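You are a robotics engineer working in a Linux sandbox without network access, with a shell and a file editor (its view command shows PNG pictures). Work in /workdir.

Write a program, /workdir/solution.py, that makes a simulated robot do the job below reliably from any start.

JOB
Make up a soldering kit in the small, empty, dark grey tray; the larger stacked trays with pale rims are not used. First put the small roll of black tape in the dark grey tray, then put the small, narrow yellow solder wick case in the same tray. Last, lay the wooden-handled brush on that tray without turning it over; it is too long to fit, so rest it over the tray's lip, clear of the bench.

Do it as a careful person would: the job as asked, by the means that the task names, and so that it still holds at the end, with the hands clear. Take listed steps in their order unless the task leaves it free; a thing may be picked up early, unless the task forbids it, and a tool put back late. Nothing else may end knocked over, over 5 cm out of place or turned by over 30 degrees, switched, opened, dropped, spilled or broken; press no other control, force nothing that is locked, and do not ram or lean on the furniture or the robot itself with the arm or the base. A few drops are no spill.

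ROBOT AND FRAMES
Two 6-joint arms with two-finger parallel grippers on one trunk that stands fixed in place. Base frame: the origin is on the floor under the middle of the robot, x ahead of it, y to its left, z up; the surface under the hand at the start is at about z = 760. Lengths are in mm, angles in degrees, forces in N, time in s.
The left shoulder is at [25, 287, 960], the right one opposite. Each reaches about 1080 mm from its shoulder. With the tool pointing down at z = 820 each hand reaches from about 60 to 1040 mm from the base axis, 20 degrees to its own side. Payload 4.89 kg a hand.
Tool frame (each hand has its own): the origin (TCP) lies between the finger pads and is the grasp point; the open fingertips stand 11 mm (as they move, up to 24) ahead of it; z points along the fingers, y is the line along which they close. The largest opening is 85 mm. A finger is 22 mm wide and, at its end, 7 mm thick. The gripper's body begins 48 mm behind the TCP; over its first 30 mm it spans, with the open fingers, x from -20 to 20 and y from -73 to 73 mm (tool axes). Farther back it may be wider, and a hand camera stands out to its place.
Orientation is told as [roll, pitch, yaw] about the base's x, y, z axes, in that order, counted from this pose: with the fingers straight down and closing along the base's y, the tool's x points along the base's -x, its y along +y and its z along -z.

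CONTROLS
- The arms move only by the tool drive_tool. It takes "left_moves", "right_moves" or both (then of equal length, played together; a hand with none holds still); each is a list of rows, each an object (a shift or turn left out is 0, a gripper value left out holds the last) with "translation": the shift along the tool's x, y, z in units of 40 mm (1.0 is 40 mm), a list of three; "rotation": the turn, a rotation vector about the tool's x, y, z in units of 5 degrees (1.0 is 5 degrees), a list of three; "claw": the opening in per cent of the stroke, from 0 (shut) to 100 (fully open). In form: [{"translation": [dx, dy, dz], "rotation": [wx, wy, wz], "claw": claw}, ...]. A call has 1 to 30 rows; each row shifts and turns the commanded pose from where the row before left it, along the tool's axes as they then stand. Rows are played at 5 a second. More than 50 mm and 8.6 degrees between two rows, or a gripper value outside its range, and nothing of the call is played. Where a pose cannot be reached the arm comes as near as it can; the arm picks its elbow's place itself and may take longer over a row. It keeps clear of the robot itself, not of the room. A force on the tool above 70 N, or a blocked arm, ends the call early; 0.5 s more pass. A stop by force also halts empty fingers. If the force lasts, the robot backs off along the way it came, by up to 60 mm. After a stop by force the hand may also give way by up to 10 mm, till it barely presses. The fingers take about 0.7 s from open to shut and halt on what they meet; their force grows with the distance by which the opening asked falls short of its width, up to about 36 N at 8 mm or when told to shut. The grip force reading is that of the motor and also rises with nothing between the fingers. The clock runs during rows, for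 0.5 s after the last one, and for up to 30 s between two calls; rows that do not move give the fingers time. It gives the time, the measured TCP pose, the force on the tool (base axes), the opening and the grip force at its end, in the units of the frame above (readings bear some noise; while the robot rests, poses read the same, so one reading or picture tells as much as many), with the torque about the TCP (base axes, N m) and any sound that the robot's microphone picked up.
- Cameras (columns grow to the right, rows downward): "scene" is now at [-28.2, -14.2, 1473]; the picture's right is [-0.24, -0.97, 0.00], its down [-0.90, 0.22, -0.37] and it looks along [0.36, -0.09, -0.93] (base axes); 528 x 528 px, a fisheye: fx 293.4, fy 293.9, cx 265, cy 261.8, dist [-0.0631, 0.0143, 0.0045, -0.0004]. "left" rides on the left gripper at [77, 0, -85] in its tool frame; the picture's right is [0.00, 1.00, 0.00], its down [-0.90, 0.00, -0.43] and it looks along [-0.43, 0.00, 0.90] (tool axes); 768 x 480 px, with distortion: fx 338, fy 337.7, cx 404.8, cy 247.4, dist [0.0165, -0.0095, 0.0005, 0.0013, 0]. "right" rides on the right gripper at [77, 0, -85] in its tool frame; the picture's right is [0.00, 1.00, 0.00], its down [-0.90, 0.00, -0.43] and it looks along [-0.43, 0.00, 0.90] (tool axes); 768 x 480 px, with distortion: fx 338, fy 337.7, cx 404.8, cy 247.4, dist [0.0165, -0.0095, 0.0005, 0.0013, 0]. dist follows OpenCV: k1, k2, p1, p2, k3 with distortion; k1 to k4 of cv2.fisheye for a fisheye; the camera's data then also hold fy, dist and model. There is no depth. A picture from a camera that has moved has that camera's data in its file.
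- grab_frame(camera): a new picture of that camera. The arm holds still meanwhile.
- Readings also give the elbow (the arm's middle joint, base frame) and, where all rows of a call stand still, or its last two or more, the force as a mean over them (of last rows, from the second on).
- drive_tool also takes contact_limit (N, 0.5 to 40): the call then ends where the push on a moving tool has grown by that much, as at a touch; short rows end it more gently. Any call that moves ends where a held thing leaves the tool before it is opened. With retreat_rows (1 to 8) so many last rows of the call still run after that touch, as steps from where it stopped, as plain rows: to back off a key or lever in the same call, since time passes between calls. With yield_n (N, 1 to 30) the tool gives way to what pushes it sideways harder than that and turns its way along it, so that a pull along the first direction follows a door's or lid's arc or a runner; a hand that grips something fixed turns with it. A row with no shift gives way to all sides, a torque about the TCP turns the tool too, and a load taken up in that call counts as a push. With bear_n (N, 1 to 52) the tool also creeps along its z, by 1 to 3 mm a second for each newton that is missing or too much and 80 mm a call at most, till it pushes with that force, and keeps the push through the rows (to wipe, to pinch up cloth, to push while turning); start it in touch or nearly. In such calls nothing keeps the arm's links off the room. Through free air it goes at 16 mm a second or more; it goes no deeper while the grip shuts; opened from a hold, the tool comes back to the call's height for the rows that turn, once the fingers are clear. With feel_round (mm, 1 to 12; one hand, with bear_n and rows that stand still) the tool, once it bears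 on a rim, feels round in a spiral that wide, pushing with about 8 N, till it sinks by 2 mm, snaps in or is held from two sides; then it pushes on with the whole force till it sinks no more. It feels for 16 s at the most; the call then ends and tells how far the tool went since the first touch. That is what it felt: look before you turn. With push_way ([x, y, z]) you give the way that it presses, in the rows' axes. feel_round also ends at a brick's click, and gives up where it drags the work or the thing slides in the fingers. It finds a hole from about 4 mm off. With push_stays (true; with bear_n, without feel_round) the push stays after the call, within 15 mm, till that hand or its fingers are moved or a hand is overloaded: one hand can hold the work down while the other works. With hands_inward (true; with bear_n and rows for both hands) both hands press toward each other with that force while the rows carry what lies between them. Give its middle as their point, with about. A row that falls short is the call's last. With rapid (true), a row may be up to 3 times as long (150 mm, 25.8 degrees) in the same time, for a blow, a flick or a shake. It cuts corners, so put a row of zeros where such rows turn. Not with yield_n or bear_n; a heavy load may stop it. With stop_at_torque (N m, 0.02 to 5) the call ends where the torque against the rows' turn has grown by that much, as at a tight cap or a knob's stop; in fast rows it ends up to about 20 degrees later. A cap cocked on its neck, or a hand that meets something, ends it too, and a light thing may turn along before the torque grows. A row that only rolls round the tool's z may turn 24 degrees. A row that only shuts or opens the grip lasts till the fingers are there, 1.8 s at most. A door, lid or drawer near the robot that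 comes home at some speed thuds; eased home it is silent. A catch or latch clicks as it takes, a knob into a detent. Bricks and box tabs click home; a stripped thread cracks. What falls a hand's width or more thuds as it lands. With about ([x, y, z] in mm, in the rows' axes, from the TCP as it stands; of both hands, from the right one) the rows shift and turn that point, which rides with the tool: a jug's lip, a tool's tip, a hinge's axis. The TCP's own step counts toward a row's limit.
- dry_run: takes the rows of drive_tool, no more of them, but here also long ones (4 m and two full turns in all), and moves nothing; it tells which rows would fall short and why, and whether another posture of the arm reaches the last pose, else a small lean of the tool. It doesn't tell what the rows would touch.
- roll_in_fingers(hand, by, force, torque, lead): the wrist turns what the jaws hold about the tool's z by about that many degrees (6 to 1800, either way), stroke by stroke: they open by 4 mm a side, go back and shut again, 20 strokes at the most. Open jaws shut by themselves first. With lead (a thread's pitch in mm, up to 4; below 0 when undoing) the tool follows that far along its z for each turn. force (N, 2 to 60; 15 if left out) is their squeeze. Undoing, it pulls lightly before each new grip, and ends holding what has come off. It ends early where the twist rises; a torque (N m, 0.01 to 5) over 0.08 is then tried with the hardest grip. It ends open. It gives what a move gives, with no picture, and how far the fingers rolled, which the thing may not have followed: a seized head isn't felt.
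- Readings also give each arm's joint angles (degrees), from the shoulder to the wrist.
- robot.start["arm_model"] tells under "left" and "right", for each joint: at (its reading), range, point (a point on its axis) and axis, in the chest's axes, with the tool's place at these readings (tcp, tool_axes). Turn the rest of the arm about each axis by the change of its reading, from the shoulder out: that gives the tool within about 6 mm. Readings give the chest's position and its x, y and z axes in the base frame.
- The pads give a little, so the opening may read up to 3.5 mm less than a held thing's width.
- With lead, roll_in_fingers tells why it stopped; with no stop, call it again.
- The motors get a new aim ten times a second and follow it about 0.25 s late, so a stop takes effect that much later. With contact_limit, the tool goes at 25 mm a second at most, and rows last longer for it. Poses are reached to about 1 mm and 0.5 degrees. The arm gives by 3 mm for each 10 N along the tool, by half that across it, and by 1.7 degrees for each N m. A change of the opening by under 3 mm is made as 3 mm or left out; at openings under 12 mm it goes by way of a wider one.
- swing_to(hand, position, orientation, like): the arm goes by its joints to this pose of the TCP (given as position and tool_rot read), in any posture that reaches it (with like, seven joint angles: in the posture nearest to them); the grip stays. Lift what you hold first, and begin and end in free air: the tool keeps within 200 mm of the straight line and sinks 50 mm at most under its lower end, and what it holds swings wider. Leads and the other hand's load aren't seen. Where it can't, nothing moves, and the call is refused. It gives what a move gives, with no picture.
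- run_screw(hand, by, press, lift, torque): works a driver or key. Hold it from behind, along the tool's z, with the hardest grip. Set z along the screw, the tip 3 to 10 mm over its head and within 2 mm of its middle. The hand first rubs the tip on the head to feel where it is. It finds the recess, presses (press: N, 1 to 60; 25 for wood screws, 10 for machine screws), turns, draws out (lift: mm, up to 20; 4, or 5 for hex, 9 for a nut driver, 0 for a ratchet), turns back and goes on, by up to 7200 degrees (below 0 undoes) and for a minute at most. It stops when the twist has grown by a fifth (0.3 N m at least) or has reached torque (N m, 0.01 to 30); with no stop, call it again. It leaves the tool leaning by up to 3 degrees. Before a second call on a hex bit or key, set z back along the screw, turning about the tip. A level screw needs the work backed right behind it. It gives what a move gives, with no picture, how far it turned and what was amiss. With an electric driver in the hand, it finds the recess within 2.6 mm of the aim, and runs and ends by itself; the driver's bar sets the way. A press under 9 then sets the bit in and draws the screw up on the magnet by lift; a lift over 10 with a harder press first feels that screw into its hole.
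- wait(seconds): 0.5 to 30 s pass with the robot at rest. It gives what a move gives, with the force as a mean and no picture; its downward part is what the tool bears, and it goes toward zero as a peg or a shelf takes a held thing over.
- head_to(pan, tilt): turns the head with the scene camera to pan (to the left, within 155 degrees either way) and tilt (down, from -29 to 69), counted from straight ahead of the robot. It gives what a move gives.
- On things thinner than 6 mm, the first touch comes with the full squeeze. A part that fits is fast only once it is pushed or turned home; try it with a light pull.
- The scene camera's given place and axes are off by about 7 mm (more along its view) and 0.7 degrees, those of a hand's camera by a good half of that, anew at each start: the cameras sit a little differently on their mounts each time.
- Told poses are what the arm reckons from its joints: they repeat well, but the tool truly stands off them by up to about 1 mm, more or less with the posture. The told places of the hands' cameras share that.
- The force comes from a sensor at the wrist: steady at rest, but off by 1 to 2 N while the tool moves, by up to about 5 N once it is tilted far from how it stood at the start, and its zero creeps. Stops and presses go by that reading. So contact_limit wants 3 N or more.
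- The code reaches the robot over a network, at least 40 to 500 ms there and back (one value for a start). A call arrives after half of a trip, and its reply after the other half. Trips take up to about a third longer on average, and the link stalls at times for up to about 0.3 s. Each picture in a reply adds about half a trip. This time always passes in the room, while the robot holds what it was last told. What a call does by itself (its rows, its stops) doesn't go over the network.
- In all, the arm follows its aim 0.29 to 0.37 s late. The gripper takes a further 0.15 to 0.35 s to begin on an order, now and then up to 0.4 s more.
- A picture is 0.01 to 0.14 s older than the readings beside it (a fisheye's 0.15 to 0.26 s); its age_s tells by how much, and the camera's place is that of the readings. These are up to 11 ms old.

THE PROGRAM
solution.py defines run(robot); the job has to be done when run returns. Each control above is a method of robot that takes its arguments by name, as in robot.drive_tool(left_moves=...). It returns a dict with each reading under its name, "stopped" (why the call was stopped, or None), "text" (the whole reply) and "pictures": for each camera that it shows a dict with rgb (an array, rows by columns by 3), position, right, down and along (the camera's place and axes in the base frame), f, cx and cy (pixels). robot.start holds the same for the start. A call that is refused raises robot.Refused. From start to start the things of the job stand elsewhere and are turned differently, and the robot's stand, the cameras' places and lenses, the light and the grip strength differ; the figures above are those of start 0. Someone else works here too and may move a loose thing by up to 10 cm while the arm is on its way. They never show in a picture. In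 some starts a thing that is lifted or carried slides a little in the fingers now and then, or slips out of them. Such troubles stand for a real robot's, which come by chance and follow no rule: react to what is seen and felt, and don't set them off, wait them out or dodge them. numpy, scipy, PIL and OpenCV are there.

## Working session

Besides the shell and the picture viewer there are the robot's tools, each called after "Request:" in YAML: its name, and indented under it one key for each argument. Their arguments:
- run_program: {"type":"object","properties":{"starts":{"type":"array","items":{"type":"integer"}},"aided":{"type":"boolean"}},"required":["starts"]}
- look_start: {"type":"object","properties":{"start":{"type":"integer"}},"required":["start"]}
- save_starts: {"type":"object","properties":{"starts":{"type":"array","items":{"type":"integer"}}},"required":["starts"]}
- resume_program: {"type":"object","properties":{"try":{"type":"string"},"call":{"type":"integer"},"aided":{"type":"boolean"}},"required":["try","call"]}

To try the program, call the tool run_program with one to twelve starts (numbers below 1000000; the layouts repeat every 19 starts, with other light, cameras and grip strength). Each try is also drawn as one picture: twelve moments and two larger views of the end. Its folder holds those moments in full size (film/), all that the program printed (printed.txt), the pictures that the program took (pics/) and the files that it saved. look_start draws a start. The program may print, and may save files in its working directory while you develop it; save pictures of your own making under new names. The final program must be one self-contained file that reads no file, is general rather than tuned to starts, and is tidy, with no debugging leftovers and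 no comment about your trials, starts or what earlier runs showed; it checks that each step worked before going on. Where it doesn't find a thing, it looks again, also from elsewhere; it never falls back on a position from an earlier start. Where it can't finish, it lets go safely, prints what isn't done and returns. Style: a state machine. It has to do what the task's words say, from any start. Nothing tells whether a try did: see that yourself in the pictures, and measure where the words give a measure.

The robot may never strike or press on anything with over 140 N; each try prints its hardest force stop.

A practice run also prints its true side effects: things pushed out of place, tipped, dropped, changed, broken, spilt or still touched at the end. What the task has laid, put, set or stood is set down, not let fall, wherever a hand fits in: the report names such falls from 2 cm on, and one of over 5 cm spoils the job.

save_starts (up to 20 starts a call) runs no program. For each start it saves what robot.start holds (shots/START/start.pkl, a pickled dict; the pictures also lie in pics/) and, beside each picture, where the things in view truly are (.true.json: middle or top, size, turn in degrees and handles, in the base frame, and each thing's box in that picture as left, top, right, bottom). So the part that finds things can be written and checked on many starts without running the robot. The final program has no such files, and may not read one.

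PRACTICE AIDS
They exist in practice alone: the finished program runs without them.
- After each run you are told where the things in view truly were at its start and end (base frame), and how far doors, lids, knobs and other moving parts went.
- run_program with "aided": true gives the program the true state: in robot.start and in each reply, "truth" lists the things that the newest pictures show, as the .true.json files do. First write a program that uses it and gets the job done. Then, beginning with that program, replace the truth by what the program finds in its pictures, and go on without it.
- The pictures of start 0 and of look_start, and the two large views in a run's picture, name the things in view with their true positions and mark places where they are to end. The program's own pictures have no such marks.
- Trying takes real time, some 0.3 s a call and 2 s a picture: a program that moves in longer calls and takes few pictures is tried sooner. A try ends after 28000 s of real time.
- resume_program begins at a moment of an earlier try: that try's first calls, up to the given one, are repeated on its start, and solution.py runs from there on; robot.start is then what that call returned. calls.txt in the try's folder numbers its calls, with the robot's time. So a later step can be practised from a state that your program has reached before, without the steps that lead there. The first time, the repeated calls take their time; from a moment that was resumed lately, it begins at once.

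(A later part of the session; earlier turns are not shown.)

```bash
cd /workdir && cat dev/kit.py
```

```text
"""Make up the soldering kit: the tape, then the wick case, go in the dark tray; the brush is laid across its lip.

Things are found by fitting their outlines to the hand cameras' pictures, laid flat on the bench.
A state machine then takes, carries and sets down one thing after the other, and checks every step.
"""
import itertools
from collections import Counter
from dataclasses import dataclass, replace
from enum import Enum, auto

import cv2
import numpy as np
from scipy.spatial.transform import Rotation

BENCH_Z = 760.0
TRAY_FLOOR_Z = BENCH_Z + 4
TRAY_LIP_Z = BENCH_Z + 16
HOVER_Z = BENCH_Z + 180
WORK_AREA = ((540, 0), (290, 640))        # middle and half size of the part of the bench that is searched
LOOKOUTS = ((450, -300, 1100), (450, 300, 1100), (500, -20, 1100), (560, -330, 1020), (520, 250, 1020),
            (380, -150, 1020), (380, 150, 1020), (600, -80, 1020), (400, -420, 1020), (420, 430, 1020))
PARKING = {"left": (280, 480, 1100), "right": (280, -480, 1100)}

FULL_GAP = 85.0
FINGERS_DOWN = np.diag([-1.0, 1.0, -1.0])
LOW_CARRY_Z = BENCH_Z + 36                # of a carried thing's underside, where the way is clear
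HIGH_CARRY_Z = BENCH_Z + 62               # and where it leads over clutter
MOST_TRIES = 8                            # for each thing


# ---------------------------------------------------------------- geometry

def wrap(angle, period=360.0):
    return (angle + period / 2) % period - period / 2


def turn(points, angle):
    """Turn points (..., 2) about the origin by an angle, or an array of angles, in degrees."""
    points = np.asarray(points, float)
    cos, sin = np.cos(np.radians(angle)), np.sin(np.radians(angle))
    x, y = points[..., 0], points[..., 1]
    return np.stack([cos * x - sin * y, sin * x + cos * y], -1)


def bearing(xy):
    """The hand's yaw at which its camera, over this place, is on the robot's side."""
    return float(np.degrees(np.arctan2(xy[1], xy[0])))


def handy_yaw(xy, yaw):
    """Of the two yaws along a line, the one nearer to the bearing."""
    return bearing(xy) + wrap(yaw - bearing(xy), 180)


def tool_axes(rpy):
    return Rotation.from_euler("xyz", rpy, degrees=True).as_matrix() @ FINGERS_DOWN


def tip_reach(gap):
    """How far the fingertips stand ahead of the TCP at this opening."""
    return float(np.interp(gap, [0, 20, 30, 42, 55, 70, 85], [23.5, 23.6, 23.2, 21.8, 19.5, 15.8, 10.4]))


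def grid(*axes):
    return np.array(list(itertools.product(*axes)), float)


def box(length, width):
    return np.array([[1, -1], [1, 1], [-1, 1], [-1, -1]]) * [length / 2, width / 2]


def disc(diameter):
    return turn([diameter / 2, 0], np.arange(0, 360, 22.5))


def mirrored(*profile):
    return [(x, -y) for x, y in profile] + list(reversed(profile))


@dataclass(frozen=True)
class Spot:
    """A place and a heading, the level it lies on, and how well a picture bears them out."""
    xy: np.ndarray
    yaw: float
    level: float = BENCH_Z
    match: float = 0.0
    seen: float = 0.0

    def to_base(self, local):
        return self.xy + turn(local, self.yaw)

    def to_local(self, xy):
        return turn(np.asarray(xy) - self.xy, -self.yaw)

    def distance(self, other):
        return float(np.linalg.norm(self.xy - other.xy))


# ------------------------------------------------------------------ things

class Outline:
    """A thing's patches as seen from above, and how they stand out from their ground.

    heights: of the edges that face the camera, and of those that face away
    period: the turn after which it looks the same (0: round)
    shade, contrast: the map in which its edges show, and by how much
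    match: the least share of the outline that has to lie on such edges
    dark, yellow: how dark it is at least, and the range of its yellowness
    bare: how much it counts that the ground around it is bare
    """

    def __init__(self, patches, heights, period, shade, contrast, match, dark=-9.0, yellow=(-9.0, 9.0), bare=0.0):
        self.patches = [np.array(patch, float) for patch in patches]
        self.heights, self.period, self.shade, self.contrast = heights, period, shade, contrast
        self.match, self.dark, self.yellow, self.bare = match, dark, yellow, bare
        self.corners = np.vstack(self.patches)
        self.length, self.width = np.ptp(self.corners, axis=0)
        points, normals = [], []
        for patch in self.patches:
            for start, end in zip(patch, np.roll(patch, -1, 0)):
                length = np.linalg.norm(end - start)
                count = int(np.ceil(1.3 * np.sqrt(length)))
                points += [start + (end - start) * (i + 1) / (count + 1) for i in range(count)]
                normals += [turn(end - start, -90) / length] * count
        self.points, self.normals = np.array(points), np.array(normals)
        self.sides = np.round(np.arctan2(self.normals[:, 1], self.normals[:, 0]) / (np.pi / 2)).astype(int) % 4


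@dataclass(frozen=True)
class Thing:
    name: str
    height: float
    width: float                          # between the fingers
    on_bench: Outline
    on_tray: Outline = None
    rest_z: float = TRAY_FLOOR_Z          # of its underside, once it is in place


WOOD_AND_BRISTLES = [mirrored((-77, 3.5), (-70, 8.3), (-60, 9), (7, 7.3)), mirrored((54, 9.5), (76, 11.5))]
TRAY_INSIDE = np.array([124.0, 84.0])

TRAY = Thing("the dark grey tray", 16, 90,
             Outline([box(128.5, 88.5)], (0, 15), 180, "dark", 0.5, match=0.62, dark=0.8, yellow=(-0.4, 0.15)))
TAPE = Thing("the tape", 16, 35.5,
             Outline([disc(35.5)], (0, 16), 0, "dark", 0.6, match=0.8, dark=1.0, yellow=(-0.25, 0.25), bare=0.3),
             Outline([disc(35.5)], (0, 16), 0, "dark", 0.25, match=0.6, dark=0.2))
CASE = Thing("the solder wick case", 8, 10.3,
             Outline([box(48, 10)], (0, 8), 180, "unblue", 0.2, match=0.76, yellow=(0.08, 9), bare=0.6),
             Outline([box(46, 9)], (8, 8), 180, "red", 0.25, match=0.75, yellow=(0.12, 9)))
BRUSH = Thing("the brush", 12, 18.0,
              Outline(WOOD_AND_BRISTLES, (8, 8), 360, "yellow", 0.15, match=0.66, yellow=(0.25, 9), bare=0.2),
              Outline(WOOD_AND_BRISTLES, (8, 8), 360, "yellow", 0.15, match=0.66, yellow=(0.2, 9)), TRAY_LIP_Z - 1)
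KIT = (TAPE, CASE, BRUSH)


# ------------------------------------------------------------------ vision

def read_at(image, xy):
    """Bilinear samples of an image at points (rows, columns, 2); NaN outside it."""
    xy = xy.astype(np.float32)
    return cv2.remap(image, xy[..., 0], xy[..., 1], cv2.INTER_LINEAR, borderValue=(np.nan,) * 4)


def round_kernel(size):
    return cv2.getStructuringElement(cv2.MORPH_ELLIPSE, (size, size))


def distance_from(mask):
    return cv2.distanceTransform(np.uint8(~mask), cv2.DIST_L2, 3).clip(0, 100)


def best_of(spots):
    return max(filter(None, spots), key=lambda spot: spot.match + 0.3 * spot.seen, default=None)


class Camera:
    """A hand camera: its lens, and its mount in the tool frame as checked against the fingertips."""

    def __init__(self, picture, position, rpy):
        tool = tool_axes(rpy)
        self.lens = picture
        self.axes = self.axes_of(picture) @ tool
        self.told_place = tool.T @ (np.asarray(picture["position"]) - position)
        self.shift = np.zeros(3)
        self.checked = False
        self.brightest = 0.0

    @staticmethod
    def axes_of(picture):
        return np.array([picture["right"], picture["down"], picture["along"]], float)

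    def pixels(self, rays):
        """Pixels of rays given in the camera's axes."""
        depth = np.maximum(rays[..., 2], 1e-3)
        x, y = (np.clip(rays[..., i] / depth, -1.8, 1.8) for i in (0, 1))
        k1, k2, p1, p2, k3 = self.lens["dist"]
        r2 = x * x + y * y
        radial = 1 + r2 * (k1 + r2 * (k2 + r2 * k3))
        u = x * radial + 2 * p1 * x * y + p2 * (r2 + 2 * x * x)
        v = y * radial + 2 * p2 * x * y + p1 * (r2 + 2 * y * y)
        return np.stack([u * self.lens["f"] + self.lens["cx"], v * self.lens["fy"] + self.lens["cy"]], -1)

    def tool_pixels(self, points, shift):
        return self.pixels((points - self.told_place - shift) @ self.axes.T)

    def check_mount(self, picture):
        """Find the camera's shift on its mount that lays the open pads' edges on those in the pictures so far."""
        grey = picture["rgb"].mean(2)
        self.brightest = np.maximum(self.brightest, grey / (np.percentile(grey, 75) + 1)).clip(0, 1)
        grey = cv2.GaussianBlur(self.brightest.astype(np.float32), (0, 0), 1.0)
        inner, tip = FULL_GAP / 2, tip_reach(FULL_GAP)
        edges = [((10.3, inner + 1, tip - 0.8), (10.3, inner + 6, tip - 0.8), (0.6, 0, 0.8)),
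                 ((11, inner + 7.4, tip - 3), (11, inner + 7.4, tip - 10), (0, 1, 0)),
                 ((8, inner, tip), (-7, inner, tip), (0, -1, 0)),
                 ((-11, inner, tip - 4), (-11, inner, tip - 20), (0, -1, 0))]
        points = np.concatenate([np.linspace(a, b, 8) * [1, side, 1] for side in (1, -1) for a, b, _ in edges])
        normals = np.repeat([np.multiply(n, [1, side, 1]) for side in (1, -1) for _, _, n in edges], 8, axis=0)
        shift = np.zeros(3)
        for step, count in ((1.0, 12), (0.5, 3), (0.2, 3)):
            span = step * np.arange(-count, count + 1)
            shifts = (shift + grid(span, span, span))[:, None]
            reach = max(step, 0.6) * normals
            steps = (read_at(grey, self.tool_pixels(points + reach, shifts))
                     - read_at(grey, self.tool_pixels(points - reach, shifts)))
            best = np.argmax(np.nan_to_num(steps).mean(1))
            shift = shifts[best, 0]
        if np.mean(steps[best] > 0.15) > 0.8:
            self.shift, self.checked = shift, True

    def gripper_mask(self, shape, gap):
        """The pixels that the gripper covers at this opening."""
        inner, tip = gap / 2, tip_reach(gap)
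        pad = grid((-12, 12), (inner - 0.7, inner + 8.5), (tip + 1, tip - 39))
        back = grid((-9, 9), (inner + 14,), (tip - 10,)), grid((-14, 14), (inner + 22,), (tip - 40,))
        links = grid((-20, 20), (inner - 2, inner + 32), (tip - 40,)), grid((-20, 20), (inner / 2, 78), (-45,))
        mask = np.zeros(shape, np.uint8)
        for side in (1, -1):
            for part in (np.vstack([pad, *back]), np.vstack(links)):
                corners = self.tool_pixels(part * [1, side, 1], self.shift).astype(np.int32)
                cv2.fillConvexPoly(mask, cv2.convexHull(corners), 1)
        mask[-8:] = 1
        return mask > 0


class View:
    """One picture of a hand camera, with the gripper blanked out."""

    def __init__(self, camera, picture, gap):
        self.camera = camera
        self.axes = camera.axes_of(picture)
        self.origin = np.asarray(picture["position"]) + self.axes.T @ camera.axes @ camera.shift
        self.rgb = picture["rgb"].astype(np.float32)
        self.rgb[camera.gripper_mask(self.rgb.shape[:2], gap)] = np.nan


class Plan:
    """A view laid flat on a level plane, at a millimetre a pixel; columns run along x, rows along y."""

    def __init__(self, view, middle, half, level=BENCH_Z, within=None):
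        self.level, self.corner = level, np.round(np.subtract(middle, half))
        self.eye, self.eye_height = view.origin[:2], view.origin[2] - level
        xs, ys = np.meshgrid(*(c + np.arange(2 * h + 1) for c, h in zip(self.corner, np.broadcast_to(half, 2))))
        rays = (np.stack([xs, ys, np.full_like(xs, level)], -1) - view.origin) @ view.axes.T
        rgb = read_at(view.rgb, view.camera.pixels(rays.astype(np.float32)))
        self.hidden = np.isnan(rgb[..., 0])
        if within is not None:
            self.hidden |= ~self.covered(within, 0)
        shown = rgb[~self.hidden][::7]
        ground = np.percentile(shown, 70, axis=0) if len(shown) else np.full(3, 128.0)
        rgb[self.hidden] = ground
        self.log = np.log((cv2.GaussianBlur(rgb, (0, 0), 0.6) + 8) / (ground + 8)).astype(np.float32)

    def shade(self, name):
        """A map that is high on a thing and low on its ground, and NaN where the view is hidden."""
        red, green, blue = cv2.split(self.log)
        if name == "dark":
            shade = -(red + green + blue) / 3
        elif name == "yellow":
            shade = (red + green) / 2 - blue
        elif name == "red":
            shade = red
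        else:
            shade = cv2.morphologyEx(-blue, cv2.MORPH_CLOSE, round_kernel(11))
        return np.where(self.hidden, np.float32(np.nan), shade)

    def cast(self, xy, height):
        """The pixels at which points at a height above the plane show."""
        scale = self.eye_height / (self.eye_height - np.asarray(height, float))
        return self.eye + (xy - self.eye) * scale[..., None] - self.corner

    def covered(self, corners, *heights):
        """The pixels covered by a convex body with these corners at these heights."""
        mask = np.zeros(self.hidden.shape, np.uint8)
        pixels = np.vstack([self.cast(corners, height) for height in heights])
        cv2.fillConvexPoly(mask, cv2.convexHull(np.round(pixels).astype(np.int32)), 1)
        return mask > 0

    def hide(self, thing, spot, margin):
        """Blank out a thing that lies, or is held, at this spot."""
        bottom = spot.level - self.level
        body = self.covered(spot.to_base(thing.on_bench.corners), bottom, bottom + thing.height)
        self.hidden |= cv2.dilate(np.uint8(body), round_kernel(2 * margin + 1)) > 0

    def beside_edges(self, outline, shade, poses, offsets):
        """For each pose (x, y, yaw), the shade at these distances outside each point of the outline."""
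        points = poses[:, None, :2] + turn(outline.points, poses[:, 2:])
        normals = turn(outline.normals, poses[:, 2:])
        facing = np.sum(normals * (self.eye - points), -1) > 0
        pixels = self.cast(points, np.where(facing, *outline.heights))
        return [read_at(shade, pixels + offset * normals) for offset in offsets]

    def fit(self, outline, guess, shade):
        """Slide and turn the outline from a guess till it lies on the edges; each of its four sides counts alike."""
        pose = np.array([*guess.xy, guess.yaw])
        on_side = np.eye(4)[outline.sides]
        for step in (np.clip(outline.width / 15, 2, 4), 1.5, 0.75, 0.3):
            twists = np.degrees(step / (outline.length / 2)) * np.arange(-2, 3) if outline.period else [0]
            moves = grid(step * np.arange(-4, 5), step * np.arange(-3, 4), twists)
            poses = pose + np.column_stack([turn(moves[:, :2], pose[2]), moves[:, 2]])
            inner, outer = self.beside_edges(outline, shade, poses, np.array([-1, 1]) * max(step, 1.0))
            steps = np.arcsinh((inner - outer) / outline.contrast).clip(-0.5, 2.5)
            sides = np.nan_to_num(steps) @ on_side / (~np.isnan(steps) @ on_side + 2)
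            pose = poses[np.argmax(sides.mean(1) - 0.01 * np.linalg.norm(poses[:, :2] - guess.xy, axis=1))]
< truncated lines 325-571 >
...          return State.SEARCH
        return State.INSPECT if self.thing is TRAY else State.LOCATE

    def inspect(self):
        """Look into the tray, and go on with the first thing that isn't in its place."""
        for twist in (0, 45, -45):
            view = self.hover(twist)
            if view is None:
                return State.SEARCH
            self.check_contents(view)
            self.map_clutter(view)
            if not self.laid:
                break
        for thing in self.laid:
            self.done[thing] = self.slot(thing)
        self.laid.clear()
        missing = [thing for thing in KIT if thing not in self.done]
        return self.turn_to(missing[0]) if missing else State.FINISH

    def locate(self):
        """Pin the thing down from close above, and choose a grasp with room for the fingers."""
        if self.tries[self.thing] >= MOST_TRIES:
            return self.give_up(f"{self.thing.name} could not be put in its place")
        self.use(self.side_for(self.spots[self.thing]))
        view = self.hover()
        if view is None:
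            return State.SEARCH
        self.tries[self.thing] += 1
        self.map_clutter(view)
        self.grasp, self.opening = self.choose_grasp(view)
        return State.REACH

    def reach(self):
        """Bring the open fingers down round the thing, with a last look on the way."""
        hand, thing, spot = self.hand, self.thing, self.spots[self.thing]
        highest = spot.level + tip_reach(thing.width) + 4.3
        z = min(spot.level, TRAY_FLOOR_Z + 4) + tip_reach(thing.width) + 1.3
        hand.move(self.grasp, HOVER_Z, self.opening)
        if hand.lower(self.grasp, highest + 23):
            outline = thing.on_bench if spot.level == BENCH_Z else thing.on_tray
            seen = Plan(hand.look(), spot.xy, 110, spot.level).follow(outline, spot)
            if seen and seen.distance(spot) < 7:
                self.spots[thing], self.grasp = seen, replace(self.grasp, xy=self.grasp.xy + seen.xy - spot.xy)
            elif self.tries[thing] <= 2:
                return self.start_over("is not seen where it was")
            if hand.lower(self.grasp, highest + 15) and hand.lower(self.grasp, highest + 2):
                hand.lower(self.grasp, z, gently=True)
        if hand.z > highest:
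            self.balked.append(self.grasp)
            return self.start_over("was not reached: the hand met something")
        return State.GRIP

    def grip(self):
        """Shut the fingers on the thing and lift it."""
        hand, thing, spot = self.hand, self.thing, self.spots[self.thing]
        if not hand.shut_on(thing):
            return self.start_over("was not between the fingers")
        along = hand.spot.to_local(spot.xy)[0]
        facing = 0.0 if abs(wrap(spot.yaw - hand.spot.yaw)) < 90 else 180.0
        self.in_hand, self.approaches = Spot(np.array([along, 0.0]), facing, spot.level - hand.z), 0
        hand.rise(LOW_CARRY_Z - self.in_hand.level)
        return State.CARRY if hand.load else self.slipped()

    def carry(self):
        """Bring the thing over its place, and follow the tray if it stands elsewhere by now."""
        self.approaches += 1
        self.carry_to(self.aim())
        if not self.hand.load:
            return self.slipped()
        if not self.check_aim() or self.approaches > 6:
            return State.PUT_BACK
        return State.SET_DOWN if self.aim().distance(self.hand.spot) < 10 else State.CARRY

    def set_down(self):
        """Lower the thing till it rests, and let go only if that is over its place."""
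        hand, thing, aim = self.hand, self.thing, self.aim()
        z = thing.rest_z - self.in_hand.level
        hand.move(aim, hand.z)
        touched = hand.load and hand.touch_down(aim, z)
        if not hand.load:
            return self.slipped()
        on_target = touched and self.check_aim() and self.aim().distance(hand.spot) < 6
        at_height = -5 < hand.z - z < 8.5
        if not (on_target and (at_height or self.approaches > 2)):
            return State.CARRY
        if at_height:
            self.laid.add(thing)
        self.spots[thing] = replace(self.held_spot(), level=thing.rest_z)
        self.let_go()
        return self.turn_to(TRAY)

    def put_back(self):
        """Set the held thing down where it was taken."""
        self.carry_to(self.grasp)
        if not self.hand.load:
            return State.FINISH if self.trouble else self.slipped()
        self.hand.touch_down(self.grasp, self.spots[self.thing].level - self.in_hand.level)
        self.let_go()
        return State.FINISH if self.trouble else self.turn_to(TRAY)

    def finish(self):
        """Take the hands clear."""
        if self.hand.load:
            self.hand.touch_down(self.hand.spot, BENCH_Z - self.in_hand.level)
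            self.let_go()
        for hand in self.hands.values():
            hand.park()
        return State.END

    # Transitions

    def turn_to(self, thing):
        """Begin with a thing at the spot where it was last seen, with a fresh list of lookouts to fall back on."""
        self.thing, self.slack, spot = thing, 0.0, self.spots[thing]
        nearest = sorted(LOOKOUTS, key=lambda lookout: np.linalg.norm(lookout[:2] - spot.xy)) if spot else LOOKOUTS
        self.lookouts = [(lookout, slack) for slack in (0.0, 0.15) for lookout in nearest]
        if spot is None:
            return State.SEARCH
        return State.INSPECT if thing is TRAY else State.LOCATE

    def start_over(self, what):
        """Draw the empty hand back and look again; a thing that lies on the tray may be in its place already."""
        print(f"{self.thing.name} {what}; looking again")
        if self.hand.gap < self.opening - 3:
            self.hand.open_to(self.opening)
        self.hand.rise(HOVER_Z)
        return self.turn_to(self.thing if self.spots[self.thing].level == BENCH_Z else TRAY)

    def slipped(self):
        self.spots[self.thing] = replace(self.held_spot(), level=BENCH_Z)
        return self.start_over("slipped out of the fingers")

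    def give_up(self, why):
        first, self.trouble = self.trouble is None, why
        return State.PUT_BACK if first and self.hand.load else State.FINISH

    # Looking

    def use(self, side):
        self.hand = self.hands[side]
        self.hands["left" if side == "right" else "right"].park()

    def side_for(self, spot):
        """The hand at work, unless the thing or the tray lies too far on the other side."""
        ys = np.array([spot.xy[1], self.spots[TRAY].xy[1]])
        if np.all(ys < 150 if self.hand.side == "right" else ys > -150):
            return self.hand.side
        return "left" if ys.sum() > 0 else "right"

    def hover(self, twist=0.0):
        """A view from close above the thing, whose spot it corrects; None if it isn't to be seen there."""
        for _ in range(3):
            spot = self.spots[self.thing]
            yaw = bearing(spot.xy) + twist if twist or self.thing in (TRAY, TAPE) else handy_yaw(spot.xy, spot.yaw)
            self.hand.move(Spot(spot.xy, yaw), HOVER_Z, FULL_GAP)
            view = self.hand.look()
            if not self.sight(view, spot.xy, 190, least_seen=0.7):
                return None
            if self.spots[self.thing].distance(spot) < 30:
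                return view
        return None

    def sight(self, view, middle, half, least_seen=0.85):
        """Look for the thing on the bench and, once it has been handled, on the tray; whether it was found."""
        thing = self.thing
        spot = Plan(view, middle, half).search(thing.on_bench, self.slack, least_seen)
        if self.tries[thing]:
            spot = self.on_tray(view, thing) or spot
        if spot:
            self.note(thing, spot)
        return spot is not None

    def note(self, thing, spot):
        before = self.spots[thing]
        if thing is TRAY and before:
            spot = replace(spot, yaw=before.yaw + wrap(spot.yaw - before.yaw, 180))
        self.spots[thing] = spot

    def on_tray(self, view, thing):
        """The thing's spot if it lies in or on the tray."""
        tray = self.spots[TRAY]
        if thing is BRUSH:
            spot = Plan(view, tray.xy, 160, thing.rest_z).search(thing.on_tray, self.slack)
            return spot if spot and np.all(np.abs(tray.to_local(spot.xy)) < TRAY_INSIDE / 2 + 3) else None
        inside = tray.to_base(box(*(TRAY_INSIDE - 2)))
        return Plan(view, tray.xy, 90, thing.rest_z, inside).search(thing.on_tray, self.slack, least_seen=0.55)

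    def check_contents(self, view):
        """Note which of the things handled so far are seen in their places, or clearly seen to be out of them."""
        tray = self.spots[TRAY]
        for thing in filter(self.tries.get, KIT):
            spot = self.on_tray(view, thing) or Plan(view, tray.xy, 190).search(thing.on_bench)
            if spot is None or (thing in self.done and spot.match < 0.9):
                continue
            self.laid.discard(thing)
            self.spots[thing] = spot
            local = Spot(tray.to_local(spot.xy), spot.yaw - tray.yaw, spot.level)
            if self.in_place(thing, local):
                self.done[thing] = local
            else:
                self.done.pop(thing, None)

    def check_aim(self):
        """Measure the held thing and the tray under it once more; whether the tray was seen."""
        view, thing, held, tray = self.hand.look(), self.thing, self.held_spot(), self.spots[TRAY]
        if thing is not CASE:             # the pads hide most of the case
            span = int(thing.on_tray.length // 20) * 8
            guesses = [replace(held, xy=held.to_base([along, 0])) for along in range(-span, span + 1, 8)]
            seen = Plan(view, held.xy, 150, held.level).follow(thing.on_tray, *guesses)
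            if seen and abs(self.hand.spot.to_local(seen.xy)[1]) < 4:
                self.in_hand = replace(self.in_hand, xy=self.hand.spot.to_local(seen.xy) * [1, 0])
        plan = Plan(view, tray.xy, 190)
        plan.hide(thing, self.held_spot(), 4)
        seen = plan.follow(TRAY.on_bench, tray) or plan.search(TRAY.on_bench, least_seen=0.4)
        if seen:
            self.note(TRAY, seen)
        return seen is not None

    def map_clutter(self, view):
        """Note where the view shows anything but the bare bench and the low things of the job."""
        plan = Plan(view, *WORK_AREA)
        shown = ~plan.hidden
        for thing, spot in self.spots.items():
            if spot:
                plan.hide(thing, spot, 10)
        self.cluttered[shown] = ((plan.room() < 1) | (plan.shade("dark") > 0.7))[shown]

    # Planning

    def choose_grasp(self, view):
        """The hand's spot and opening that leave the fingers the most room."""
        thing, spot, tray = self.thing, self.spots[self.thing], self.spots[TRAY]
        plan = Plan(view, spot.xy, 110, spot.level)
        plan.hide(thing, spot, 5)
        room = plan.room()
        if thing is TAPE:
            options = [(Spot(spot.xy, bearing(spot.xy) + twist), abs(twist) / 300) for twist in range(-90, 90, 15)]
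        else:
            yaw = handy_yaw(spot.xy, spot.yaw)
            options = [(Spot(spot.to_base([along, 0]), yaw), abs(along) / 30) for along in (0, -6, 6, -12, 12)]

        def cost(grasp, extra, opening):
            across = np.linspace(thing.width / 2 + 3, opening / 2 + 11, 7)
            points = grasp.to_base(grid(np.linspace(-11, 11, 7), [*across, *-across]))
            free = read_at(room, plan.cast(points, 0)[None])[0]
            from_wall = np.abs(np.max(np.abs(tray.to_local(points)) - TRAY_INSIDE / 2 - 1.5, axis=1)) - 1.5
            balked = sum(grasp.distance(old) < 5 and abs(wrap(grasp.yaw - old.yaw, 180)) < 20 for old in self.balked)
            return np.mean(np.clip(5 - np.fmin(free, from_wall), 0, None) ** 2) + extra + 2 * balked

        choices = [(grasp, extra + (19 - spare) / 40, thing.width + spare)
                   for grasp, extra in options for spare in (19, 10)]
        grasp, _, opening = min(choices, key=lambda choice: cost(*choice))
        return grasp, opening

    def slot(self, thing):
        """The thing's place in the tray's frame: tape and case share one half, the brush bridges the other."""
        if thing is TAPE:
            return Spot(np.array([25.0, 19.0]), 90.0)
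        along, across = self.done[TAPE].xy
        if thing is CASE:
            return Spot(np.array([-28 * np.sign(along), (16 if abs(along) > 19 else -18) * np.sign(across)]), 0.0)
        return Spot(np.array([0.0, -np.clip(38 - abs(across), 18, 28) * np.sign(across)]), 0.0)

    def in_place(self, thing, local):
        """Whether a thing at this spot in the tray's frame may stay there."""
        if local.level != thing.rest_z:
            return False
        corners = local.to_base(thing.on_bench.corners)
        if thing is BRUSH:
            over_both_lips = min(corners[:, 0].max(), -corners[:, 0].min()) > TRAY_INSIDE[0] / 2 + 4
            return over_both_lips and np.abs(corners[:, 1]).max() < TRAY_INSIDE[1] / 2 + 3
        inside = np.all(np.abs(corners) < TRAY_INSIDE / 2 + 3)
        return inside and (thing is CASE or abs(local.xy[1]) > 10)

    def aim(self):
        """The hand's spot that puts the held thing over its place."""
        tray, slot = self.spots[TRAY], self.slot(self.thing)
        xy = tray.to_base(slot.xy)
        yaw = self.hand.spot.yaw + wrap(tray.yaw + slot.yaw - self.hand.spot.yaw, 180)
        if abs(yaw - bearing(xy)) > 100:
            yaw = handy_yaw(xy, yaw)
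        return Spot(xy - turn(self.in_hand.xy, yaw), yaw)

    def held_spot(self):
        hand = self.hand
        return Spot(hand.spot.to_base(self.in_hand.xy), hand.spot.yaw + self.in_hand.yaw,
                    hand.z + self.in_hand.level)

    def way_is_clear(self, goal):
        """Whether the fingers and their load pass over no clutter on the straight way to the goal."""
        cluttered = self.cluttered.copy()
        before_bench = np.flatnonzero(cluttered[:, :WORK_AREA[1][0] - 50].mean(0) > 0.8)
        cluttered[:, :before_bench.max(initial=0) + 6] = False
        start, shares = self.hand.spot, np.linspace(0, 1, 50)[:, None]
        body = np.vstack([self.in_hand.to_base(self.thing.on_bench.points), box(22, self.thing.width + 28)])
        sweep = turn(body, start.yaw + shares * (goal.yaw - start.yaw))
        sweep += (start.xy + shares * (goal.xy - start.xy))[:, None]
        return bool(np.all(read_at(distance_from(cluttered), sweep - np.subtract(*WORK_AREA)) > 10))

    # Moving

    def carry_to(self, goal):
        z = (LOW_CARRY_Z if self.way_is_clear(goal) else HIGH_CARRY_Z) - self.in_hand.level
        self.hand.rise(z)
        if self.hand.load:
            self.hand.move(goal, z)

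    def let_go(self):
        self.hand.open_to(self.hand.gap + 8)
        self.hand.move(self.hand.spot, self.hand.z + 45)
        self.hand.rise(HOVER_Z)


def run(robot):
    Job(robot).run()
```

```bash
cd /workdir && cat dev/tail.py dev/drop.py dev/tl.py dev/mont.py dev/replay.py; ls runs runs/006_start50
```

```text
# ---- development wrapper
import pickle as _pickle, time as _time, traceback as _tb
_NAMES = {'insulating tape roll': 'tape', 'solder wick case': 'case', 'dusting brush': 'brush', 'salvage tray': 'tray'}


class _Logged:
    def __init__(self, robot):
        self.robot, self.start, self.Refused, self.log, self.state = robot, robot.start, robot.Refused, [], ''

    def __getattr__(self, name):
        def call(**kw):
            reply = getattr(self.robot, name)(**kw)
            self.log.append((name, kw, reply, self.state))
            return reply
        return call


def run(robot):
    logged = _Logged(robot)
    job = Job(logged)
    trace = open('trace.txt', 'w')
    for state in State:
        name = state.name.lower()
        if hasattr(job, name):
            def traced(method=getattr(job, name), name=name):
                logged.state = name
                t0 = _time.process_time()
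                result = method()
                h, s = job.hand, job.spots.get(job.thing)
                print(len(logged.log), name, '->', result.name, job.thing.name[4:9], h.side[0], h.position, h.spot.yaw, 'gap', h.gap,
                      s and ('spot', s.xy.round(1).tolist(), round(float(s.yaw)), round(float(s.level)), round(float(s.match), 2), round(s.seen, 2)),
                      job.in_hand and h.load and ('held', job.in_hand.xy.round(1)[0].item()), 'cal', h.camera.checked,
                      'cpu %.1f' % (_time.process_time() - t0), file=trace, flush=True)
                return result
            setattr(job, name, traced)
    try:
        job.run()
    finally:
        _pickle.dump((dict(robot.start), logged.log), open('replies.pkl', 'wb'))


# ---- development only: let each thing fall once near the tray's lip, to practise the recovery
_plain_carry = Job.carry
def _dropping_carry(self):
    done = self.__dict__.setdefault('_dropped', set())
    if self.thing in done:
        return _plain_carry(self)
    done.add(self.thing)
    rng = self.__dict__.setdefault('_rng', np.random.default_rng(int(abs(self.robot.start['left_position'][0]) * 10)))
    tray = self.spots[TRAY]
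    towards = np.sign(tray.to_local(tray.xy + [100, 0])[1])
    if self.thing is BRUSH:
        local = np.array([rng.uniform(-50, 50), towards * rng.uniform(0, 45)])
    else:
        local = np.array([rng.uniform(-40, 40), towards * (44 + rng.uniform(-13, 8) * (1 if self.thing is TAPE else .6))])
    xy = tray.to_base(local)
    yaw = handy_yaw(xy, tray.yaw + rng.uniform(-60, 60))
    self.carry_to(Spot(xy, yaw))
    print('DROP', self.thing.name, local.round(), round(wrap(yaw - tray.yaw, 180)))
    self.hand.open_to(self.thing.width + 19)
    return self.slipped()
Job.carry = _dropping_carry
import sys,pickle,numpy as np
from data import truth
from kit import turn,wrap
def show(d,lo=0,hi=999):
    start,log=pickle.load(open(f'/workdir/runs/{d}/replies.pkl','rb'))
    last={}
    for i,(name,kw,rep,state) in enumerate(log,1):
        if name=='drive_tool':
            h='left' if 'left_moves' in kw else 'right'; last[h]=rep
            if lo<=i<=hi and rep['stopped']: print(i,state,'STOP',rep[h+'_position'],'F',rep[h+'_wrist_force'],'gap',rep[h+'_finger_gap'],rep['stopped'][11:62])
        elif lo<=i<=hi:
            h=kw['camera']; r=last[h]; p=np.array(r[h+'_position']); yaw=r[h+'_tool_rot'][2]; T=truth(rep.get('truth',[]))
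            out=[]
            for k,t in T.items():
                c=np.array(t['centre']); 
                if np.linalg.norm(c[:2]-p[:2])<90 and p[2]<930 and k!='tray': out.append(f"{k} rel {turn(c[:2]-p[:2],-yaw).round(0).tolist()} dz {c[2]-p[2]:.0f} z {c[2]:.0f} yaw {wrap(t['yaw']-yaw):.0f} tilt {t['tilt']}")
            print(i,state,h[0],p.round().astype(int).tolist(),'gap',r[h+'_finger_gap'],' | '.join(out))
if __name__=='__main__': show(sys.argv[1],*map(int,sys.argv[2:]))
import sys,glob,os
from PIL import Image,ImageDraw
def mont(files,out,cols=3,scale=.66):
    w,h=int(768*scale),int(480*scale)
    W=Image.new('RGB',(w*cols,h*((len(files)+cols-1)//cols)))
    for i,f in enumerate(files):
        im=Image.open(f).convert('RGB').resize((w,h),Image.LANCZOS)
        ImageDraw.Draw(im).text((4,4),'/'.join(f.split('/')[-3::2]),fill=(255,0,0))
        W.paste(im,(w*(i%cols),h*(i//cols)))
    W.save(out)
if __name__=='__main__':
    d=sys.argv[1]
    fs=[glob.glob(f'{d}/pics/{int(n):03d}_*.png')[0] for n in sys.argv[2:]] or sorted(glob.glob(d+'/pics/*.png'))[3:]
    mont(fs,'/workdir/dev/z.png',cols=3 if len(fs)<19 else 4,scale=.66 if len(fs)<19 else .5)
import os; os.environ['OPENBLAS_NUM_THREADS']='1'
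import sys,pickle,numpy as np,kit
from data import truth
from kit import *
class Done(Exception): pass
def load(d):
    start,log=pickle.load(open(f'/workdir/runs/{d}/replies.pkl','rb'))
    cams={}; last={h:start for h in('left','right')}; out=[]
    for h in last:
        cams[h]=Camera(start['pictures'][h],np.array(start[h+'_position']),start[h+'_tool_rot']); cams[h].check_mount(start['pictures'][h])
    for i,(name,kw,rep,state) in enumerate(log,1):
        if name=='drive_tool': last['left' if 'left_moves' in kw else 'right']=rep; continue
        h=kw['camera']; r=last[h]; gap=r[h+'_finger_gap']; pic=rep['pictures'][h]
        if gap>84 and not cams[h].checked: cams[h].check_mount(pic)
        out.append(dict(i=i,state=state,hand=h,pos=np.array(r[h+'_position']),yaw=r[h+'_tool_rot'][2],gap=gap,pic=pic,cam=cams[h],T=truth(rep.get('truth',[])),run=d))
    return out
runs:
002_start0
003_start10
003_start12
003_start16
003_start19
003_start3
003_start6
003_start7
003_start8
004_start1
004_start10
004_start12
005_start21
005_start23
005_start24
005_start28
005_start30
005_start32
005_start33
005_start34
005_start36
005_start37
005_start38
005_start41
006_start42
006_start50
006_start53
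006_start55

runs/006_start50:
calls.txt
film
film.png
pics
printed.txt
replies.pkl
solution.py
trace.txt
```

```bash
cd /workdir && sed -n 322,575p dev/kit.py
```

```text
            sides = np.nan_to_num(steps) @ on_side / (~np.isnan(steps) @ on_side + 2)
            pose = poses[np.argmax(sides.mean(1) - 0.01 * np.linalg.norm(poses[:, :2] - guess.xy, axis=1))]
        reach = 2 if outline.length < 100 else 3.5
        inner, outer = self.beside_edges(outline, shade, pose[None], (-reach, reach + 0.5))
        steps = np.clip((inner - outer)[0] / outline.contrast, 0, 1)
        seen = ~np.isnan(steps)
        sides = [steps[seen & (outline.sides == side)] for side in range(4)]
        sides = [side.mean() for side in sides if len(side) > 3] or [0.0]
        return Spot(pose[:2], pose[2], self.level, float(np.mean(sides) + np.min(sides)) / 2, float(seen.mean()))

    def guesses(self, outline, shade, count=8):
        """The places and turns, on a coarse grid, at which most of the outline lies on edges."""
        cell = 2 if outline.length < 100 else 3
        pad = int(outline.length / cell)
        rows, columns = shade[::cell, ::cell].shape
        places = self.corner + cell * np.stack(np.meshgrid(np.arange(columns), np.arange(rows)), -1)
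        footprint = np.minimum(*(read_at(shade, self.cast(places, height)) for height in outline.heights))
        footprint = np.pad(footprint / outline.contrast, pad, constant_values=np.nan)

        def shifted(offset):
            column, row = pad + np.round(offset / cell).astype(int)
            return footprint[row:row + rows, column:column + columns]

        yaws, scores = np.arange(0, outline.period or 1, 7.5), []
        for yaw in yaws:
            sides = np.zeros((4, rows, columns), np.float32)
            reaches = turn(outline.normals, yaw) * (cell + 1.5)
            for point, reach, side in zip(turn(outline.points, yaw), reaches, outline.sides):
                sides[side] += np.fmin(np.fmax(shifted(point - reach) - shifted(point + reach), 0), 1)
            sides /= np.bincount(outline.sides)[:, None, None]
            scores.append((sides.mean(0) + sides.min(0)) / 2)
        best, which = cv2.blur(np.max(scores, 0), (3, 3)), np.argmax(scores, 0)
        for _ in range(count):
            _, peak, _, (column, row) = cv2.minMaxLoc(best)
            if peak < 0.25:
                break
            cv2.circle(best, (column, row), int(outline.length / 3 / cell), 0, -1)
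            yield Spot(places[row, column], float(yaws[which[row, column]]))

    def likeness(self, outline, spot):
        """From 0 to 1: whether the patch is as dark and as yellow as it should be, with bare ground around it."""
        pose = np.array([[*spot.xy, spot.yaw]])
        values = []
        for name in ("dark", "yellow"):
            inner, outer = (v[~np.isnan(v)] for v in self.beside_edges(outline, self.shade(name), pose, (-3, 7)))
            if not (len(inner) and len(outer)):
                return 0.0
            values.append((np.median(inner) - np.median(outer), outer))
        (dark, outer_dark), (yellow, outer_yellow) = values
        if dark < outline.dark or not outline.yellow[0] <= yellow <= outline.yellow[1]:
            return 0.0
        return 1 - outline.bare * np.mean((np.abs(outer_dark) > 0.55) | (np.abs(outer_yellow) > 0.2))

    def search(self, outline, slack=0.0, least_seen=0.85):
        """The spot at which the outline and its colours match best; None if they match nowhere."""
        shade = self.shade(outline.shade)
        spots = [self.fit(outline, guess, shade) for guess in self.guesses(outline, shade)]
        spots = [replace(spot, match=spot.match * self.likeness(outline, spot))
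                 for spot in spots if spot.seen >= least_seen and spot.match >= outline.match - slack]
        return best_of(spot for spot in spots if spot.match >= outline.match - slack)

    def follow(self, outline, *guesses):
        """The outline near where it is expected, even if partly hidden or in shadow; None if it isn't there."""
        shade = self.shade(outline.shade)
        spots = [self.fit(outline, guess, shade) for guess in guesses]
        return best_of(spot for spot in spots if spot.match >= outline.match - 0.05 and spot.seen >= 0.3)

    def room(self):
        """Each pixel's distance from the nearest sharp edge, as of clutter on the bench; specks don't count."""
        log = cv2.GaussianBlur(self.log, (0, 0), 1.0)
        slope = np.hypot(cv2.Sobel(log, -1, 1, 0), cv2.Sobel(log, -1, 0, 1)).max(2) / 8
        edges = (slope > 0.05) & (cv2.dilate(np.uint8(self.hidden), round_kernel(5)) == 0)
        _, labels, boxes, _ = cv2.connectedComponentsWithStats(np.uint8(edges))
        return distance_from(edges & (boxes[:, 2:4].max(1) > 13)[labels])


# ------------------------------------------------------------------- hands

class Blocked(Exception):
    """A move through free air was stopped."""


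class Hand:
    """One arm with its gripper and its camera; the fingers always point down."""

    def __init__(self, robot, side):
        self.robot, self.side = robot, side
        self.load = None
        self.read(robot.start)
        self.camera = Camera(robot.start["pictures"][side], self.position, self.rpy)
        self.view_of(robot.start["pictures"][side])

    def read(self, reply):
        self.position = np.array(reply[f"{self.side}_position"], float)
        self.rpy = np.array(reply[f"{self.side}_tool_rot"], float)
        self.gap = reply[f"{self.side}_finger_gap"]
        self.spot, self.z = Spot(self.position[:2], self.rpy[2]), self.position[2]

    def view_of(self, picture):
        if self.gap > FULL_GAP - 1 and not self.camera.checked:
            self.camera.check_mount(picture)
        return View(self.camera, picture, self.gap)

    def look(self):
        return self.view_of(self.robot.grab_frame(camera=self.side)["pictures"][self.side])

    def play(self, rows, **options):
        """Play the rows, and note a load that is lost on the way; gives the reason for any other stop."""
        for first in range(0, len(rows), 30):
            reply = self.robot.drive_tool(**{f"{self.side}_moves": rows[first:first + 30]}, **options)
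            self.read(reply)
            slipped = "left the tool" in (reply["stopped"] or "")
            if slipped or (self.load and self.gap < 0.55 * self.load.width):
                self.load = None
                return None
            if reply["stopped"]:
                return reply["stopped"]
        return None

    def rows_to(self, spot, z, weights, **extra):
        """Rows along the straight line to a pose, each as long as its weight."""
        shift, twist = np.array([*spot.xy, z]) - self.position, np.array([0, 0, spot.yaw]) - self.rpy
        shares = np.cumsum([0, *weights]) / np.sum(weights)
        axes = [tool_axes(self.rpy + twist * share) for share in shares]
        return [{"translation": (before.T @ shift * share / 40).tolist(),
                 "rotation": (Rotation.from_matrix(before.T @ after).as_rotvec(degrees=True) / 5).tolist(), **extra}
                for before, after, share in zip(axes, axes[1:], np.diff(shares))]

    def rows_needed(self, spot, z, stride):
        return max(np.linalg.norm([*spot.xy, z] - self.position) / stride, abs(spot.yaw - self.spot.yaw) / 8, 1)

    def move(self, spot, z, gap=None):
        """Go straight to a pose through free air, easing in and out."""
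        needed = self.rows_needed(spot, z, 25 if self.load else 40)
        weights = [0.4, *[1] * int(np.ceil(needed - 1)), 0.5, 0.15]
        claw = {} if gap is None else {"claw": 100 * gap / FULL_GAP}
        stopped = self.play(self.rows_to(spot, z, weights, **claw))
        if stopped:
            raise Blocked(stopped)

    def lower(self, spot, z, gently=False):
        """Go down by feel; whether the hand got there without touching anything."""
        stride, limit = (0.8, 3) if gently else (4, 5)
        rows = self.rows_to(spot, z, [1] * int(np.ceil(self.rows_needed(spot, z, stride))))
        return self.play(rows, contact_limit=limit) is None

    def touch_down(self, spot, z):
        """Lower the load till it rests, which it should with the TCP at this height; whether it touched anything."""
        if not self.lower(spot, z + 14):
            return True
        return self.load is not None and not self.lower(spot, z - 8, gently=True)

    def rise(self, z):
        if self.z < z - 5:
            self.move(self.spot, z)

    def shut_on(self, thing):
        """Shut the fingers; whether what stops them is as wide as the thing."""
        self.play([{"claw": 0}])
        self.load = thing if 0.65 * thing.width < self.gap < thing.width + 5 else None
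        return self.load is not None

    def open_to(self, gap):
        self.load = None
        self.play([{"claw": 100 * gap / FULL_GAP}])

    def park(self):
        *xy, z = PARKING[self.side]
        place = Spot(np.array(xy, float), 0.0)
        if self.spot.distance(place) > 10:
            self.rise(HOVER_Z)
            self.move(place, z, FULL_GAP)


# --------------------------------------------------------------------- job

class State(Enum):
    SURVEY = auto()
    SEARCH = auto()
    INSPECT = auto()
    LOCATE = auto()
    REACH = auto()
    GRIP = auto()
    CARRY = auto()
    SET_DOWN = auto()
    PUT_BACK = auto()
    FINISH = auto()
    END = auto()


class Job:
    """The state machine: each state is the method of its name, which gives the next state."""

    def __init__(self, robot):
        self.robot = robot
        self.hands = {side: Hand(robot, side) for side in ("left", "right")}
        self.hand = self.hands["right"]
        self.thing = TRAY                 # what is being looked for or handled
        self.spots = {}                   # where each thing was last seen
        self.cluttered = np.ones(2 * np.flip(WORK_AREA[1]) + 1, bool)    # wherever no bare bench has been seen
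        self.done = {}                    # the things that are in place, with their spots in the tray's frame
        self.laid = set()                 # things that were set down by touch, but not yet seen in place
        self.tries = Counter()
        self.lookouts = []                # still to be tried in this search
        self.slack = 0.0                  # by how much a match may fall short in this search
        self.grasp = self.opening = None  # the hand's spot and gap for taking the thing
        self.balked = []                  # grasps at which the fingers met something
        self.in_hand = None               # the held thing in the hand's frame, its level counted from the TCP
        self.approaches = 0               # to the tray, with the thing that is held
        self.trouble = None

    def run(self):
        state = State.SURVEY
        while state is not State.END:
            try:
                state = getattr(self, state.name.lower())()
            except (Blocked, self.robot.Refused) as error:
                state = State.END if state is State.FINISH else self.give_up(f"a move failed: {error}")
        for thing in KIT:
            print(f"{thing.name}: {'in place' if thing in self.done else 'NOT DONE'}")
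        if self.trouble:
            print(f"stopped early: {self.trouble}")

    # States

    def survey(self):
        """Look over the bench with both hands."""
        views = []
        for side, (*xy, z) in (("left", LOOKOUTS[1]), ("right", LOOKOUTS[0])):
            self.hands[side].move(Spot(np.array(xy, float), 0.0), z, FULL_GAP)
            views.append(self.hands[side].look())
        plans = [Plan(view, *WORK_AREA) for view in views]
        for thing in (TRAY, *KIT):
            self.spots[thing] = best_of(plan.search(thing.on_bench) for plan in plans)
        for view in views:
            self.map_clutter(view)
        self.use("right")
        return self.turn_to(TRAY)

    def search(self):
        """Look for a missing thing from the next lookout."""
        if not self.lookouts:
            return self.give_up(f"{self.thing.name} was not found")
        (*xy, z), self.slack = self.lookouts.pop(0)
        if abs(xy[1]) > 160:
            self.use("left" if xy[1] > 0 else "right")
        self.hand.move(Spot(np.array(xy, float), 0.0), z, FULL_GAP)
        if not self.sight(self.hand.look(), *WORK_AREA):
            return State.SEARCH
        return State.INSPECT if self.thing is TRAY else State.LOCATE

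    def inspect(self):
        """Look into the tray, and go on with the first thing that isn't in its place."""
        for twist in (0, 45, -45):
```

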